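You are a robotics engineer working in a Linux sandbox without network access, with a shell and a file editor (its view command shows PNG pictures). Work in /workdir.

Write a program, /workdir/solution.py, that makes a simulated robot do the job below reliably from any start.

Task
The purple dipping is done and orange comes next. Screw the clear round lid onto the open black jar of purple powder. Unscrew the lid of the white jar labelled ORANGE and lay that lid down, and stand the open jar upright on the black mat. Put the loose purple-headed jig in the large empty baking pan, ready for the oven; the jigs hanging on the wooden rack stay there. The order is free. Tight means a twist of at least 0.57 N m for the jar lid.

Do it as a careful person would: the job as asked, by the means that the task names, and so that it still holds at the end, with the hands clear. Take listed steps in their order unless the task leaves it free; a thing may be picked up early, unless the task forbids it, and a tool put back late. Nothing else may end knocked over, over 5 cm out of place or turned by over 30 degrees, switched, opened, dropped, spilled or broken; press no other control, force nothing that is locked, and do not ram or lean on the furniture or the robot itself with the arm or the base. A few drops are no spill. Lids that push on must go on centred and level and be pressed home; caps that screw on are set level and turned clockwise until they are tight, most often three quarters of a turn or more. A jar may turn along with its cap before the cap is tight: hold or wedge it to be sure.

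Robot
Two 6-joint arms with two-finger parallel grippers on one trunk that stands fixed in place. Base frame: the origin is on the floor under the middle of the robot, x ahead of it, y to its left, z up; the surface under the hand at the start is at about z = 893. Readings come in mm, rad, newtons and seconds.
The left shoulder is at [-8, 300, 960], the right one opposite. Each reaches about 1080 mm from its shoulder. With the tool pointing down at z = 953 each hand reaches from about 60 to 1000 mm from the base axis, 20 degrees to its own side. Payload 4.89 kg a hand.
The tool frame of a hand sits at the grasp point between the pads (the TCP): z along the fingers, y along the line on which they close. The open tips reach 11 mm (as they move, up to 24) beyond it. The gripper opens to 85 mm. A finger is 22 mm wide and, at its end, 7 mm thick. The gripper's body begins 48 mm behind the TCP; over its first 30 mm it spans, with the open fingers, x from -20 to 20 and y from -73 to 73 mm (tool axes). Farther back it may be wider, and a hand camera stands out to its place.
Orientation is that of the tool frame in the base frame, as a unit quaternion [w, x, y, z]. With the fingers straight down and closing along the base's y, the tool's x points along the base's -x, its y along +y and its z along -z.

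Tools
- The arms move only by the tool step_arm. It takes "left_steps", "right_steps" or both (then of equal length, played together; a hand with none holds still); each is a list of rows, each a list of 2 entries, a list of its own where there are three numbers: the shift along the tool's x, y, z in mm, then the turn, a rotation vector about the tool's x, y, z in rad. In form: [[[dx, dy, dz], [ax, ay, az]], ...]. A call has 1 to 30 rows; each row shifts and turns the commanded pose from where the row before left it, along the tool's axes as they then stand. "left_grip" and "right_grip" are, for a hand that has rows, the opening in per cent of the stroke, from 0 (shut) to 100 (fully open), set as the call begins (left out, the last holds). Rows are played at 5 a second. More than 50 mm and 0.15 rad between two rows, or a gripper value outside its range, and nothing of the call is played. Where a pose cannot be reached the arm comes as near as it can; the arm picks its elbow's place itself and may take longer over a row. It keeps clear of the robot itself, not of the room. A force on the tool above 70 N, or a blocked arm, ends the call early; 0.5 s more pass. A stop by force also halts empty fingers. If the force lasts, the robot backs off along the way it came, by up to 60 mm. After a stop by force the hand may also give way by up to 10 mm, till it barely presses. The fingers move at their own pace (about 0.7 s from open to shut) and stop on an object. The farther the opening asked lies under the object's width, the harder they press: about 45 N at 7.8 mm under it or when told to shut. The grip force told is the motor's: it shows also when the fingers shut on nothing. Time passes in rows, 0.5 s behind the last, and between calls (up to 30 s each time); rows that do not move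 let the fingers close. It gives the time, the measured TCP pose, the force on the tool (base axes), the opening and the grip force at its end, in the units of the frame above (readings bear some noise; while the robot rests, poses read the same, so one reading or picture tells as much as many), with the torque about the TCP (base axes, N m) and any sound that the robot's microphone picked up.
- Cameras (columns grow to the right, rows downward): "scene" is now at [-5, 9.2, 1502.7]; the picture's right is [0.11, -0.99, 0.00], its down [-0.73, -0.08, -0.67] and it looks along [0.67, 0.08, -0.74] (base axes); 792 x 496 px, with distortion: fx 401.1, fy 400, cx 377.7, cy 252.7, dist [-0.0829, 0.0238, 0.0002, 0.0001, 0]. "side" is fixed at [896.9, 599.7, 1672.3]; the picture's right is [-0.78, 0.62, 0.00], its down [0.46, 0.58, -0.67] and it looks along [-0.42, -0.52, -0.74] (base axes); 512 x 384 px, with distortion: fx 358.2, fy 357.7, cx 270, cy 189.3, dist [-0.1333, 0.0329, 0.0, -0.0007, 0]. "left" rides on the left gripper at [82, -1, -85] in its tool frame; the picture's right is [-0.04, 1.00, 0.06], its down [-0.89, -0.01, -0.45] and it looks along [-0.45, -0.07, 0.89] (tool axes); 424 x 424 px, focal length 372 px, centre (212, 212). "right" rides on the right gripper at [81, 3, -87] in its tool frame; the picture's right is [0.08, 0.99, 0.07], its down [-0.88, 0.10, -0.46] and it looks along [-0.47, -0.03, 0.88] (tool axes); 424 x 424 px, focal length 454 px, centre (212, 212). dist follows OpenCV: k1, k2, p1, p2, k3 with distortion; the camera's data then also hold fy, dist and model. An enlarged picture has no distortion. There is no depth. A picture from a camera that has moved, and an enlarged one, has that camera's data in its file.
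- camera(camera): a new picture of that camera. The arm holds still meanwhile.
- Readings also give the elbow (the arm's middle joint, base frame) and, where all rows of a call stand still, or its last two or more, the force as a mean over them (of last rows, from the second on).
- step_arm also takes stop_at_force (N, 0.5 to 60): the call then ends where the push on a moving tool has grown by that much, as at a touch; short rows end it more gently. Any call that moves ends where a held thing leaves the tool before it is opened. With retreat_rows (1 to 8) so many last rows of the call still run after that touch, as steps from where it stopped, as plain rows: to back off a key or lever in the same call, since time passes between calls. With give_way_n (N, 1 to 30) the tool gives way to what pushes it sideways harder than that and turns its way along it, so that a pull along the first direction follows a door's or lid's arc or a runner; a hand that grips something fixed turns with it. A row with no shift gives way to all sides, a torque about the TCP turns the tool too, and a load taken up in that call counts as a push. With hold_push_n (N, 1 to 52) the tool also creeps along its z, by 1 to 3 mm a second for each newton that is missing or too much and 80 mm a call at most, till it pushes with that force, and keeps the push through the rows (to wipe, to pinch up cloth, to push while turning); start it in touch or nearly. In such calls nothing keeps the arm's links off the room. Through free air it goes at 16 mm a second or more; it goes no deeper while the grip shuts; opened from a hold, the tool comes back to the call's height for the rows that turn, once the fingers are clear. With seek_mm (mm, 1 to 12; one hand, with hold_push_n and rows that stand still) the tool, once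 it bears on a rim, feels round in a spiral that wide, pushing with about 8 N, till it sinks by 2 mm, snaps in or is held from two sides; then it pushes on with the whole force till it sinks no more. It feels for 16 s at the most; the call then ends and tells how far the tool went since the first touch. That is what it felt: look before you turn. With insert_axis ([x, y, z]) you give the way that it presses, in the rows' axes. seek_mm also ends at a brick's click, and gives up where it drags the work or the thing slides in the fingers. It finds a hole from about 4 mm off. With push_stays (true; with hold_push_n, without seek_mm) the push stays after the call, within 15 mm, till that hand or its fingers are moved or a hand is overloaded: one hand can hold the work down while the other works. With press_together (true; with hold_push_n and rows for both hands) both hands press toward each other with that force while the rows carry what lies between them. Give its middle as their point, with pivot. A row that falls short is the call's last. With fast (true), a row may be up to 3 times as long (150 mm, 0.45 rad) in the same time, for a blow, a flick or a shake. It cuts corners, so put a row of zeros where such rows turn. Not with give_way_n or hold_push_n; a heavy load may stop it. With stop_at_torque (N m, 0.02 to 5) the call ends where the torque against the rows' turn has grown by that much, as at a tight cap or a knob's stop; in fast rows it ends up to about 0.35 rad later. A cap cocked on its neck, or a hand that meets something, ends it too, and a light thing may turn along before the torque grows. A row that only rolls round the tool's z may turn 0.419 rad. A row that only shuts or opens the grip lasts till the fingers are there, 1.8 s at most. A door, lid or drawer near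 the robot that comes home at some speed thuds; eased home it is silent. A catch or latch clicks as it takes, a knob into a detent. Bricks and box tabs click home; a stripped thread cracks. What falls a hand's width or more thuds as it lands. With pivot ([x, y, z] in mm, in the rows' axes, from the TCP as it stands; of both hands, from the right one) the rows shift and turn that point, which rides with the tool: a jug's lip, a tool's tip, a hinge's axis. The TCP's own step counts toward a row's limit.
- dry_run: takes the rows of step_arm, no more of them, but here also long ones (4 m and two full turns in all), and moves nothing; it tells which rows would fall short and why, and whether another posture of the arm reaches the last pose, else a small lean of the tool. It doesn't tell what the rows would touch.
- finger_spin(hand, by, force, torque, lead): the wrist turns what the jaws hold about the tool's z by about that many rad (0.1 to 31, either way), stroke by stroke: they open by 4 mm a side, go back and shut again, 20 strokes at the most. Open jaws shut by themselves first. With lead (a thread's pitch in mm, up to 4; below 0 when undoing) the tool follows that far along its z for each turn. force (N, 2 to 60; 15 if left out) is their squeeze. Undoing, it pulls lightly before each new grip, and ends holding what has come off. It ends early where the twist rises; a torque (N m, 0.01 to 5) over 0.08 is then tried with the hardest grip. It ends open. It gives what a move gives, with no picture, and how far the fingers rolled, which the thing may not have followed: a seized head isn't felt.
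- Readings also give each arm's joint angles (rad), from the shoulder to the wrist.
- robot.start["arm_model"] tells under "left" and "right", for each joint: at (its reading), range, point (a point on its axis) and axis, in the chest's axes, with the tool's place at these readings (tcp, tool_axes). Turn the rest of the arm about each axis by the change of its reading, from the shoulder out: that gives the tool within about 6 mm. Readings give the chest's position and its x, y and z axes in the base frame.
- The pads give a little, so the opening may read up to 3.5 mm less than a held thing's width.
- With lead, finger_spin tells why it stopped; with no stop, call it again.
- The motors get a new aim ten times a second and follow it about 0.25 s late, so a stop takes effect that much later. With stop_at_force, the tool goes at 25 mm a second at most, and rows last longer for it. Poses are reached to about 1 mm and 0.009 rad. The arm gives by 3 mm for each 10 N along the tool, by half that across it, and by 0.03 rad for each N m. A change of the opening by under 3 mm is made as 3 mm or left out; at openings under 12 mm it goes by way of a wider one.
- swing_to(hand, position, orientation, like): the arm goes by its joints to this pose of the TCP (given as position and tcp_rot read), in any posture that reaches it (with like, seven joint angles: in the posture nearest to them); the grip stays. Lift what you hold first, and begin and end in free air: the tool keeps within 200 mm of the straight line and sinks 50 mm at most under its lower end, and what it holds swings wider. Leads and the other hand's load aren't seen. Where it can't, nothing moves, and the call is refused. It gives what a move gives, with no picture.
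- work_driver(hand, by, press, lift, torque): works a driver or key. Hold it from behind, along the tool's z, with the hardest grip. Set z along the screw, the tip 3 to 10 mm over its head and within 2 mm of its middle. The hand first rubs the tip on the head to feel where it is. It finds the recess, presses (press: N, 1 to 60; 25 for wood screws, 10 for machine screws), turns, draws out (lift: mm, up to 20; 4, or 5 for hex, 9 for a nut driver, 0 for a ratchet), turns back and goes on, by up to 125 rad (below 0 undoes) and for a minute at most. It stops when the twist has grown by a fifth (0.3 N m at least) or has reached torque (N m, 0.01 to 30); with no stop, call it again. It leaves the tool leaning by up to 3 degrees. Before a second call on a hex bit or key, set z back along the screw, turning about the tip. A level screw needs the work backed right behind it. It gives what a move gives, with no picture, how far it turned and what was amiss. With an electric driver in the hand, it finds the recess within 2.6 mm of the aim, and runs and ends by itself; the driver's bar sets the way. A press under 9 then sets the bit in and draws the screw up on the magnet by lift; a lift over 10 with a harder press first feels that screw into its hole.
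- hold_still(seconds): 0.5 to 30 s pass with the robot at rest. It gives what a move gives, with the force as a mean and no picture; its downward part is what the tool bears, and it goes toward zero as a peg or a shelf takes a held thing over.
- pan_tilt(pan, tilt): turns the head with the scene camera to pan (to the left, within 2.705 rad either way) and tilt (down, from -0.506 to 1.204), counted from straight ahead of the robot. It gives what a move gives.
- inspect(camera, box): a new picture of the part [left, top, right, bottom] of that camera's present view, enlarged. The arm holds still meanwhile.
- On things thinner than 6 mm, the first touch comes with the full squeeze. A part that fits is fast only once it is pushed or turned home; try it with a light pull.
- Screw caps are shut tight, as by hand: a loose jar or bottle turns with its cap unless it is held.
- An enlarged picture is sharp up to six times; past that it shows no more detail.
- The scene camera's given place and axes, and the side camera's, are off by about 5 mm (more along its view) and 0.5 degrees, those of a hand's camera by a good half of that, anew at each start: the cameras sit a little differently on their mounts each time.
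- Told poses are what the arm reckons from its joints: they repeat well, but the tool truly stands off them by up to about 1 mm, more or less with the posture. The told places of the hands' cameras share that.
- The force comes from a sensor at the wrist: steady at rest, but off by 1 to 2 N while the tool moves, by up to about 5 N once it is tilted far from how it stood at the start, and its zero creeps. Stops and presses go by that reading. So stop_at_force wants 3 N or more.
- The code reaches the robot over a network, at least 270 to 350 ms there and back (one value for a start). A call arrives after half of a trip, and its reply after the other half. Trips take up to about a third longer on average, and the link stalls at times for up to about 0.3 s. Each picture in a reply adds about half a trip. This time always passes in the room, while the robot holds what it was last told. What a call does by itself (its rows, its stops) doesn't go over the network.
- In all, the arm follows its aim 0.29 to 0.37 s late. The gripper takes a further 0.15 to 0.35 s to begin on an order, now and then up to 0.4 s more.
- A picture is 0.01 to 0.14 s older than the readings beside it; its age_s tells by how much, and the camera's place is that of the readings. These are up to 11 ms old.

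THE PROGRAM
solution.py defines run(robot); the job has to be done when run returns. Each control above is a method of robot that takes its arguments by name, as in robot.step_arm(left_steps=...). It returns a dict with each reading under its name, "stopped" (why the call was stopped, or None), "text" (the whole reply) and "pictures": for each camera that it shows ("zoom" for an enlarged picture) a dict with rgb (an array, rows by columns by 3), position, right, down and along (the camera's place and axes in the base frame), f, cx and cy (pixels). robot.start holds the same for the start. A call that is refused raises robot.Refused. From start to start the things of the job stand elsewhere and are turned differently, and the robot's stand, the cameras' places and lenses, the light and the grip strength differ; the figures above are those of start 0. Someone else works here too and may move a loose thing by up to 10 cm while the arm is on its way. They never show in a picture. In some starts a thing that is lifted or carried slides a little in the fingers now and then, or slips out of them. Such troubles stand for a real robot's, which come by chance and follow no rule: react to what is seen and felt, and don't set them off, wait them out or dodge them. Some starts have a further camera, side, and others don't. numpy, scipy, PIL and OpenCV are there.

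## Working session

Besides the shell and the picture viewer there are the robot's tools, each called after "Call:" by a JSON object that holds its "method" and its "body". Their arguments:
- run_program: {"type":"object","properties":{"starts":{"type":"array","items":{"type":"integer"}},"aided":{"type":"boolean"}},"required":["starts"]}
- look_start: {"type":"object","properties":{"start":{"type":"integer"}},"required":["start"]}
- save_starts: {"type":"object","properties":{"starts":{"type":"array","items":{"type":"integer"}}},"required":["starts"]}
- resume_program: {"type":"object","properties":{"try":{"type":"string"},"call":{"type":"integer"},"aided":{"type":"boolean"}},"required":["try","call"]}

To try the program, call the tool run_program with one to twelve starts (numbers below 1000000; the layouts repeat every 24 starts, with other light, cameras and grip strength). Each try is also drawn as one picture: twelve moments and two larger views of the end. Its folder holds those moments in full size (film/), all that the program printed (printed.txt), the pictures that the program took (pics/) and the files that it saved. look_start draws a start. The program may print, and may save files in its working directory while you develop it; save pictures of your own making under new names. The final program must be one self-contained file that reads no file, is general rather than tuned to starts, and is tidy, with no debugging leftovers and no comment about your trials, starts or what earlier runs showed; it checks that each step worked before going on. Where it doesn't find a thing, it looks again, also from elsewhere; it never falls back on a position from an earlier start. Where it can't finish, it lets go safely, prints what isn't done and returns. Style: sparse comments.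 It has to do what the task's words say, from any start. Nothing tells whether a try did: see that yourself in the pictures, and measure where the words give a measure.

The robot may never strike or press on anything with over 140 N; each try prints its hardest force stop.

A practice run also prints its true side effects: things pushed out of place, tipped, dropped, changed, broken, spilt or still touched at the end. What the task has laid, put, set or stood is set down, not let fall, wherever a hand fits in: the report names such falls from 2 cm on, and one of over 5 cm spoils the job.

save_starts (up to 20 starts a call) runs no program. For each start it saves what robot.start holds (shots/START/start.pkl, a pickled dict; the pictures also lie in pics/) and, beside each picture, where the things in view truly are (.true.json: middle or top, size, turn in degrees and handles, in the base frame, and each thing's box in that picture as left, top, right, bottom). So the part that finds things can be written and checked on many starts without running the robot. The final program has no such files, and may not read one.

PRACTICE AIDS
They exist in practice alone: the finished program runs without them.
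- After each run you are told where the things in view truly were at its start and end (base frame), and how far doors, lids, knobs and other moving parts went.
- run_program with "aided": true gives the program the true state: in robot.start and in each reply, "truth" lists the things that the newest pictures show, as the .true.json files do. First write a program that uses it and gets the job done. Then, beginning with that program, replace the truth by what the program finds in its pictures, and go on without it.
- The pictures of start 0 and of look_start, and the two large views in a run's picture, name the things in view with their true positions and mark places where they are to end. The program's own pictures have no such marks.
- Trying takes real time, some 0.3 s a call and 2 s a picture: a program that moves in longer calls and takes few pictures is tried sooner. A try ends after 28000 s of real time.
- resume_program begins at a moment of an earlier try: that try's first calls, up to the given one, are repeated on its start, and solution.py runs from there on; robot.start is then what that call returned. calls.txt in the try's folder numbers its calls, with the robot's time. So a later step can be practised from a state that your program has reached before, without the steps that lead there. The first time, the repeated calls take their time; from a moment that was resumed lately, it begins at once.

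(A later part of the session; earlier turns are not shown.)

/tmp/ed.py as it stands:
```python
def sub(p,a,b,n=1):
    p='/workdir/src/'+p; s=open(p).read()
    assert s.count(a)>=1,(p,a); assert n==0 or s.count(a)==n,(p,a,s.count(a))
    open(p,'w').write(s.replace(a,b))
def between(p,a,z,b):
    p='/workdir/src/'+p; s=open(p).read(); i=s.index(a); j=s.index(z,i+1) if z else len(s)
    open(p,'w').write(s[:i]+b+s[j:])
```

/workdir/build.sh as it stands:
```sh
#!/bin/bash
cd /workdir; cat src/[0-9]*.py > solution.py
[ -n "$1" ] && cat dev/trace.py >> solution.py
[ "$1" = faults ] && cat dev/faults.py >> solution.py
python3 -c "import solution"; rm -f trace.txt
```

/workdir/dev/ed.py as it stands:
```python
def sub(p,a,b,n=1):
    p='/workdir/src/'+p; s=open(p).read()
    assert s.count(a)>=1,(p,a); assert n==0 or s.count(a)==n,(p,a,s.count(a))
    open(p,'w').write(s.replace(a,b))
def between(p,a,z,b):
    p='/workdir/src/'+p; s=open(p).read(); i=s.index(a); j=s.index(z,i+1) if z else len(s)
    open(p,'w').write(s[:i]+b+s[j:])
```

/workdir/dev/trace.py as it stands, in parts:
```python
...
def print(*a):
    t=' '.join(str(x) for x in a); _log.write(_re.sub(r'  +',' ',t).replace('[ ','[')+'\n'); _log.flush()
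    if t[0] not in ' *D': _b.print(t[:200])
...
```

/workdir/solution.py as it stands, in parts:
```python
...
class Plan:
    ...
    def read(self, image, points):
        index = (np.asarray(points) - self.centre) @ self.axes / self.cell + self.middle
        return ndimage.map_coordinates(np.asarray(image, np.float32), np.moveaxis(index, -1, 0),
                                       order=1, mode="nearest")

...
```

```bash
cd /workdir && sed -n 815,1175p solution.py
```

```text
def grip_point(top, depth):
    """Where the TCP goes for the fingertips to hold a lid down to `depth` under its top."""
    return top.centre + (tip_reach(2 * top.radius) - depth) * UP


def lid_on_jar(pic, lid, rim):
    """The lid at its true level if it lies on that rim, else None."""
    raised = rim and lid.seen_at(pic, rim.centre[2] + LID_HEIGHT)
    return raised if raised and apart(raised.centre, rim.centre) < 30 else None


class Job(Bench):
    def __init__(self, robot):
        super().__init__(robot)
        self.purple_rim = self.orange_rim = self.orange_home = self.orange_stand = None
        self.clear_lid_place = self.jig_place = None
        self.orange_was_open = False
        self.jig_misses = 0

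    def sharing(self, *places, held=None):
        """The arm that works from above at these places, and the one that holds the jar."""
        def merit(pair):
            return (all(pair[0].reaches(place + 50 * UP) for place in places),
                    held is None or self.plan_hold(pair[1], held)[0] > -3)
        return max((self.right, self.left), (self.left, self.right), key=merit)

    def straddle(self, arm, place, azimuth, opening, width, sight_line=UP):
        """Sets the fingers about a flat thing seen at `place`; returns how high the TCP is over its underside."""
        floor = height = place[2]
        arm.follow([(place + 48 * UP, azimuth, DOWNWARD)], opening, stride=5.0, stop_at_force=6)
        if floor < self.z + JAR_HEIGHT / 2:
            if not arm.touch(place + tip_reach(opening) * UP, 7, 10):
                raise Setback("the bench was not felt")
            height = arm.tips
            if not 0 < height - floor < 4:
                floor = height
        place = place + sight_line * (floor - place[2]) / sight_line[2]
        point = at_height(place, height + tip_reach(width) + 1)
        arm.follow([arm.at_level(point[2])])
        arm.follow([(point, azimuth, DOWNWARD)], stride=5.0, stop_at_force=6)
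        return arm.position[2] - floor

    def pick_lid(self, arm, lid):
        """Returns how high the TCP is over the lid's underside, and the hand's picture just before the grip."""
        place, opening = lid.centre - LID_HEIGHT * UP, min(2 * lid.radius + 14, 81)
        azimuth = self.grasp_azimuth(arm, place, opening)
        if apart(self.sight(arm, lid, azimuth).centre, lid.centre) > 6:
            raise Setback("the lid has moved")
        hang = self.straddle(arm, place, azimuth, opening, 2 * lid.radius)
        pic = arm.picture()
        arm.take(1.8 * lid.radius, 2.2 * lid.radius)
        return hang, pic

    def lay_lid(self, arm, place, hang):
        lid = Disc(at_height(place, self.z + LID_HEIGHT), arm.opening / 2)
        goal = at_height(place, self.z + hang)
        self.carry(arm, goal, self.grasp_azimuth(arm, at_height(place, self.z), arm.opening + 14))
        self.set_down(arm, goal)
        self.sight(arm, lid, arm.azimuth, least=0.55)

    def leave_jar(self, arm, jar, toward):
        """Takes a lid sideways off a jar, so that it can be lowered."""
        z = max(arm.position[2], jar.centre[2] + 36)
        aside = next((point for point in np.linspace(jar.centre, toward, 30)
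                      if all(apart(point, other.centre) > 100 for other in self.jars.values())), toward)
        arm.follow([arm.at_level(z)], stride=20.0)
        azimuth = self.grasp_azimuth(arm, at_height(aside, self.z), 80)
        arm.follow([(at_height(aside, z), azimuth, DOWNWARD)], stride=20.0)

    def regrip(self, arm, point, azimuth, width):
        arm.grip(width + 12)
        arm.follow([(arm.position, azimuth, DOWNWARD)])
        arm.settle(point)
        arm.take(width - 6, width + 6)

    # Purple jar

    def shut_purple_jar(self):
        def is_clear_lid(pic, lid):
            return lid.score > 0.88 and not shows_orange(pic, lid.seen_at(pic, self.z + JAR_HEIGHT))

        self.map_mat()
        guess, pic = self.locate_top("clear lid", 0, LID_HEIGHT, is_lid, sure=is_clear_lid)
        rim = self.purple_rim
        lid = lid_on_jar(pic, guess, rim)
        if lid:
            turner, holder = self.sharing(rim.centre, held=rim)
            lid = self.feel(turner, self.measure(turner, lid), 0)
            if lid.centre[2] - rim.centre[2] > LID_HEIGHT - 4:
                self.seat_lid(turner, lid, rim)
        else:
            mouth = self.locate_top("purple jar", 0, JAR_HEIGHT, is_purple_mouth)[0]
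            turner, holder = self.sharing(mouth.centre, guess.centre, held=mouth)
            lid = self.measure(turner, guess, level_known=True)
            self.note_head_error(pic, guess, lid)
            self.clear_lid_place = lid.centre
            rim = self.measure(turner, replace(mouth, radius=lid.radius - LID_WALL))
            rim = self.purple_rim = self.feel(turner, rim, 2 * rim.radius - 9)
            self.jars["purple"] = Disc(rim.centre + 6 * UP, lid.radius)
            self.seat_lid(turner, lid, rim)
        self.screw_on(turner, holder, replace(rim, centre=at_height(turner.position, rim.centre[2])), 2 * lid.radius)

    def seat_lid(self, arm, lid, rim):
        """Picks the lid up and taps it about until it sinks over the jar's neck, or else lays it back."""
        hang, before = self.pick_lid(arm, lid)
        across = heading(arm.azimuth)
        on_rim = rim.centre + hang * UP + across * ((arm.position - lid.centre) @ across)
        arm.follow([arm.at_level(on_rim[2] + 14)], stride=20.0)
        arm.follow([(on_rim + 14 * UP, arm.azimuth, DOWNWARD)], stride=20.0)
        points = on_rim + np.mgrid[-5:5.1:0.2, -5:5.1:0.2, 0:1].reshape(3, -1).T
        chance = (1 + apart(points, on_rim) ** 2) ** -2
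        for _ in range(25):
            point, z = points[chance.argmax()], min(arm.position[2] + 4, on_rim[2] + 14)
            arm.follow([arm.at_level(z), (at_height(point, z), arm.azimuth, DOWNWARD)], stride=2.0)
            arm.touch(point, 16, 14)
            slid = slide(before, arm.picture(), lid)
            sunk = on_rim[2] - arm.position[2] - slid
            if arm.holding and 3.3 < sunk < 10:
                return
            if not (arm.holding and -6 < sunk < 10 and abs(slid) < 8):
                break
            chance *= np.clip((apart(points, arm.position) / 0.7) ** 2, 0.2, 1)
        if arm.holding:
            self.leave_jar(arm, rim, self.clear_lid_place)
            self.lay_lid(arm, self.clear_lid_place, hang)
        raise Setback("the lid did not go over the neck")

    def screw_on(self, turner, holder, rim, width):
        point = rim.centre + (tip_reach(width) - 4) * UP
        turner.grip(width + 12)
        turner.follow([(turner.position, self.plan_hold(holder, rim)[1], DOWNWARD)])
        turner.follow([(point, turner.azimuth, DOWNWARD)], stride=5.0, stop_at_force=6)
        middle = self.hold(holder, rim)
        for _ in range(11):
            self.regrip(turner, point, middle + STROKE, width)
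            stopped = turner.play([[[0, 0, 1.2], [0, 0, 0]]] + [[[0, 0, 0.02], [0, 0, STROKE / 12]]] * 24,
                                  stop_at_torque=0.2)
            if stopped and self.tighten(turner, point, middle, width):
                return
        raise Setback("the lid does not get tight")

    def tighten(self, arm, point, middle, width):
        """Inches the lid on, and lets go while the twist is still on it so that it is not turned back."""
        self.regrip(arm, point, middle + STROKE / 2, width)
        slack = arm.reading("torque")[2]
        for _ in range(24):
            if arm.play([[[0, 0, 0], [0, 0, DEG]], STILL, STILL]):
                return False
            twist = arm.reading("torque")[2] - slack
            if twist >= TIGHT:
                arm.grip(width + 12)
                print(f"The purple jar is shut with {twist:.2f} N m.")
                return True
        return False

    # Orange jar

    def open_orange_jar(self):
        if self.orange_rim:
            return self.fetch_white_lid()
        last = self.jars.pop("orange", None)
        self.map_mat()
        guess, pic = self.locate_top("orange jar", 0 if last else -1, JAR_HEIGHT, self.is_white_jar, sure=shows_orange)
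        turner, holder = self.sharing(guess.centre)
        top = self.approach_jar(turner, guess, 180 * DEG)
        self.note_head_error(pic, guess, top)
        if self.orange_home is None:
            self.orange_home = top.centre
        if self.orange_stand is None or apart(top.centre, self.orange_stand) > 10 or self.plan_hold(holder, top)[0] < 0:
            top = self.move_orange_jar(turner, holder, top)
        self.jars["orange"] = top
        hang = self.unscrew(turner, holder, top)
        self.orange_rim = Disc(top.centre - 3 * UP, top.radius - LID_WALL)
        self.let_go(holder)
        place = self.white_lid_place(turner, top)
        self.leave_jar(turner, top, place)
        self.lay_lid(turner, place, hang)

    def white_lid_place(self, arm, lid):
        """A roomy place near the lid, or else the one where its jar first stood."""
        options = sorted(islice(self.free_spots(lid.radius + 6, 100), 30),
                         key=lambda option: apart(option[0], lid.centre) - 10 * min(option[1], 12))
        return next((spot for spot, _ in options if arm.reaches(spot + 75 * UP)), self.orange_home)

    def is_white_jar(self, pic, top):
        return top.score > 0.8 and is_lid(pic, top) and len(self.other_jars(top.centre)) == len(self.jars)

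    def approach_jar(self, arm, guess, azimuth):
        top = self.feel(arm, self.sight(arm, guess, azimuth), 30)
        return self.sight(arm, top, azimuth)

    def move_orange_jar(self, turner, holder, top):
        """Stands the jar, still shut, on a free part of the mat where the other hand can hold it."""
        def merit(option):
            spot, spare = option
            if not turner.reaches(spot + (JAR_HEIGHT + 30) * UP) or apart(spot, self.orange_home) < 90:
                return -1000
            clearance = self.plan_hold(holder, replace(top, centre=at_height(spot, top.centre[2])))[0]
            return min(spare, 14) + min(clearance, 20) - 0.01 * apart(spot, self.mat.centre)

        options = list(islice(self.free_spots(top.radius + 3, 110), 30))
        if not options:
            raise Setback("there is no room on the mat")
        stand = self.orange_stand = max(options, key=merit)[0]
        point = grip_point(top, LID_HEIGHT + 4)
        azimuth = self.grasp_azimuth(turner, top.centre, 85) if self.mat.depth(top.centre) > 0 else turner.azimuth
        turner.follow([(point + 28 * UP, azimuth, DOWNWARD)], 85)
        turner.follow([(point, azimuth, DOWNWARD)], stride=5.0, stop_at_force=6)
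        turner.take(1.8 * top.radius, 2.2 * top.radius)
        goal = at_height(stand, point[2])
        self.carry(turner, goal, azimuth)
        self.set_down(turner, goal, leeway=14.0)
        top = replace(top, centre=at_height(stand, top.centre[2]))
        return self.approach_jar(turner, top, self.plan_hold(holder, top)[1])

    def unscrew(self, turner, holder, top):
        """Ends with the lid lifted off; returns how high the TCP is over its underside."""
        def comes_off():
            turner.play([[[0, 0, -3], [0, 0, 0]], STILL, STILL])
            if turner.reading("ft_force")[2] < slack - 2.5:
                turner.play([[[0, 0, 3], [0, 0, 0]]])
                return False
            return not turner.play([[[0, 0, -2], [0, 0, 0]]] * 8, stop_at_force=5)

        point, width = grip_point(top, LID_HEIGHT - 2), 2 * top.radius
        turner.follow([(point + 22 * UP, self.plan_hold(holder, top)[1], DOWNWARD)], width + 14)
        turner.follow([(point, turner.azimuth, DOWNWARD)], stride=5.0, stop_at_force=6)
        middle = self.hold(holder, top)
        slack = turner.reading("ft_force")[2]
        for stroke in range(14):
            self.regrip(turner, point + min(0.45 * stroke, 2) * UP, middle - STROKE, width)
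            if stroke or not self.orange_was_open:
                turner.follow([(turner.position + 0.45 * UP, middle + STROKE, DOWNWARD)])
            if comes_off():
                return tip_reach(width) + 2
        raise Setback("the lid does not come off")

    def fetch_white_lid(self):
        """Lays down a lid that did not get to its place."""
        def is_white_lid(pic, lid):
            return lid.score > 0.85 and is_lid(pic, lid) and not lid_on_jar(pic, lid, self.purple_rim)

        self.map_mat()
        guess, pic = self.locate_top("white lid", 0, LID_HEIGHT, is_white_lid)
        if lid_on_jar(pic, guess, self.orange_rim):
            self.orange_rim, self.orange_was_open = None, True
            raise Setback("the lid is back on the jar")
        arm = self.sharing(guess.centre)[0]
        hang, _ = self.pick_lid(arm, self.measure(arm, guess))
        self.lay_lid(arm, self.white_lid_place(arm, guess), hang)

    def check_orange_jar(self):
        if not self.orange_rim:
            raise Setback("the jar is not open")
        rim = self.sight(self.sharing(self.orange_rim.centre)[0], self.orange_rim, 180 * DEG)
        if self.mat.depth(rim.centre) < rim.radius:
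            raise Setback("the jar is not on the mat")

    # Jig

    def put_jig_in_pan(self):
        def pans(pic, middle):
            return find_pans(pic, middle + PAN_HEIGHT * UP, (280, 340))

        def jigs(pic, middle):
            return [jig for jig in find_jigs(Plan(pic, middle + 4 * UP, (290, 360), 1.0))
                    if self.mat.depth(jig.centre) > -170 or pan.depth(jig.centre) > -100]

        for _ in range(4):
            pan = self.locate("baking pan", 1, pans)[0]
            side = 0 if self.jig_place is None else round((self.jig_place - self.mat.centre)[1] / 500)
            jig = self.locate("purple jig", side, jigs)[0]
            if pan.depth(np.array([jig.centre, jig.centre + JIG_LENGTH * heading(jig.hook)])).min() > 15:
                return
            self.move_jig(jig, pan)
        raise Setback("the jig does not get into the pan")

    def move_jig(self, jig, pan):
        """Takes the jig to the pan, or else to where the other hand can take it on."""
        self.map_mat()
        arm, other = sorted((self.left, self.right), key=lambda arm: (
            not arm.reaches(jig.centre + 75 * UP), not arm.reaches(pan.centre), apart(arm.pivots[0], jig.centre)))
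        jig, hang = self.pick_jig(arm, jig)
        to_head = -0.4 * JIG_LENGTH * heading(jig.hook)

        def carry_to(middle):
            self.jig_place = at_height(middle + to_head, self.z + hang)
            self.carry(arm, self.jig_place, arm.azimuth)

        if arm.reaches(pan.centre):
            carry_to(pan.centre)
            for now in find_pans(self.zoom(pan.centre, (240, 280)), pan.centre, 290):
                if apart(now.centre, pan.centre) > 25 and arm.reaches(now.centre):
                    carry_to(now.centre)
        else:
            carry_to(self.relay_spot(to_head, arm.azimuth))
        self.set_down(arm, self.jig_place)
        self.park()

    def relay_spot(self, to_head, azimuth):
        """A place that both hands reach, with room for the jig and for fingers around its head."""
        def spare(spot):
            room = self.mat_plan.read(self.room, [spot + to_head, spot, spot - to_head]) - (25, 10, 12)
            hand = hand_balls(spot + to_head + tip_reach(36) * UP, azimuth, DOWNWARD, 36)
            return min(*room, gap_to_jars(*hand, self.jars.values()))

        spots = sorted((spot for spot, _ in islice(self.free_spots(14, 80), 60)), key=spare, reverse=True)
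        for spot in spots:
            if all(arm.reaches(spot + to_head + 75 * UP, margin=20) for arm in (self.left, self.right)):
                return spot
        raise Setback("there is no place that both hands reach")

    def pick_jig(self, arm, jig):
        """Grips the jig across its head; returns how it lay and how high the TCP is over its underside."""
        def look():
            pic = arm.picture()
            seen = find_jigs(Plan(pic, jig.centre, 70, 0.5))
            if not seen:
                self.doubts.append(jig.centre)
                raise Setback("the jig is not where it was seen")
            return seen[0], pic["position"] - seen[0].centre

        def along():
            return (jig.hook - 90 * DEG) % (180 * DEG) + 90 * DEG

        self.travel(arm, jig.centre, along(), 60)
        jig, _ = look()
        arm.follow([(at_height(jig.centre, self.z + 70), along(), DOWNWARD)], 36, stride=5.0, stop_at_force=6)
        jig, line = look()
        # After a miss the grip is shifted, in case a finger came down on a neighbour.
        shift = turn(UP, jig.hook)[:, :2] @ ((0, 0), (7, 0), (0, 6), (0, -6), (-6, 0))[self.jig_misses % 5]
        self.jig_misses += 1
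        hang = self.straddle(arm, at_height(jig.centre + shift, self.z), arm.azimuth, 32, 14, sight_line=line)
        arm.take(5, 24)
        self.jig_misses = 0
        return jig, hang


def run(robot):
    job = Job(robot)

    def attempt(step, tries):
        for _ in range(tries):
            try:
                step()
                return True
            except (Setback, ValueError, robot.Refused) as trouble:
                print(f"Setback in {step.__name__}: {trouble}")
            finally:
                job.clear_hands()
        return False

    ready = attempt(job.survey, 3)
    for step, tries, what in ((job.shut_purple_jar, 6, "screwing the clear lid onto the purple jar"),
                              (job.open_orange_jar, 6, "unscrewing the orange jar's lid and laying it down"),
                              (job.check_orange_jar, 2, "standing the open orange jar on the mat"),
                              (job.put_jig_in_pan, 7, "putting the jig in the baking pan")):
        print(f"{'Done' if ready and attempt(step, tries) else 'Not done'}: {what}.")
```

```bash
cd /workdir && python3 - <<'E'
import ast,re,collections
src=open('solution.py').read()
t=ast.parse(src)
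names=[]
for n in ast.walk(t):
    if isinstance(n,(ast.FunctionDef,ast.ClassDef)): names.append(n.name)
    if isinstance(n,ast.alias): names.append(n.asname or n.name)
for n in t.body:
    if isinstance(n,ast.Assign):
        for x in n.targets: names.append(x.id)
for n in names:
    c=len(re.findall(r'\b'+re.escape(n)+r'\b',src))
    if c<2: print('unused',n)
for f in ast.walk(t):
    if isinstance(f,ast.FunctionDef):
        st={n.id for n in ast.walk(f) if isinstance(n,ast.Name) and isinstance(n.ctx,ast.Store)}|{a.arg for a in f.args.args}
        ld={n.id for n in ast.walk(f) if isinstance(n,ast.Name) and isinstance(n.ctx,ast.Load)}
        if st-ld-{'_','self'}: print(f.name,st-ld-{'_','self'})
E
```

```text
move_jig {'other'}
```

```bash
cd /workdir && python3 - <<'E'
import sys
sys.path.insert(0,'dev')
from ed import sub
sub('5_steps.py',"arm, other = sorted((self.left, self.right), key=lambda arm: (","arm = min((self.left, self.right), key=lambda arm: (")
E
./build.sh && grep -n "arm = min((self.left" -A2 solution.py && python3 -c "import solution" && md5sum solution.py && python3 -c "
s=[1501,2502,3503,4512,5521,6530,7539,8548,9557,10567,11576,12585]
print([x%24 for x in s])"
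```

```text
1095:        arm = min((self.left, self.right), key=lambda arm: (
1096-            not arm.reaches(jig.centre + 75 * UP), not arm.reaches(pan.centre), apart(arm.pivots[0], jig.centre)))
1097-        jig, hang = self.pick_jig(arm, jig)
b805a4b23c923bf901959ed4afb25ccb  solution.py
[13, 6, 23, 0, 1, 2, 3, 4, 5, 7, 8, 9]
```

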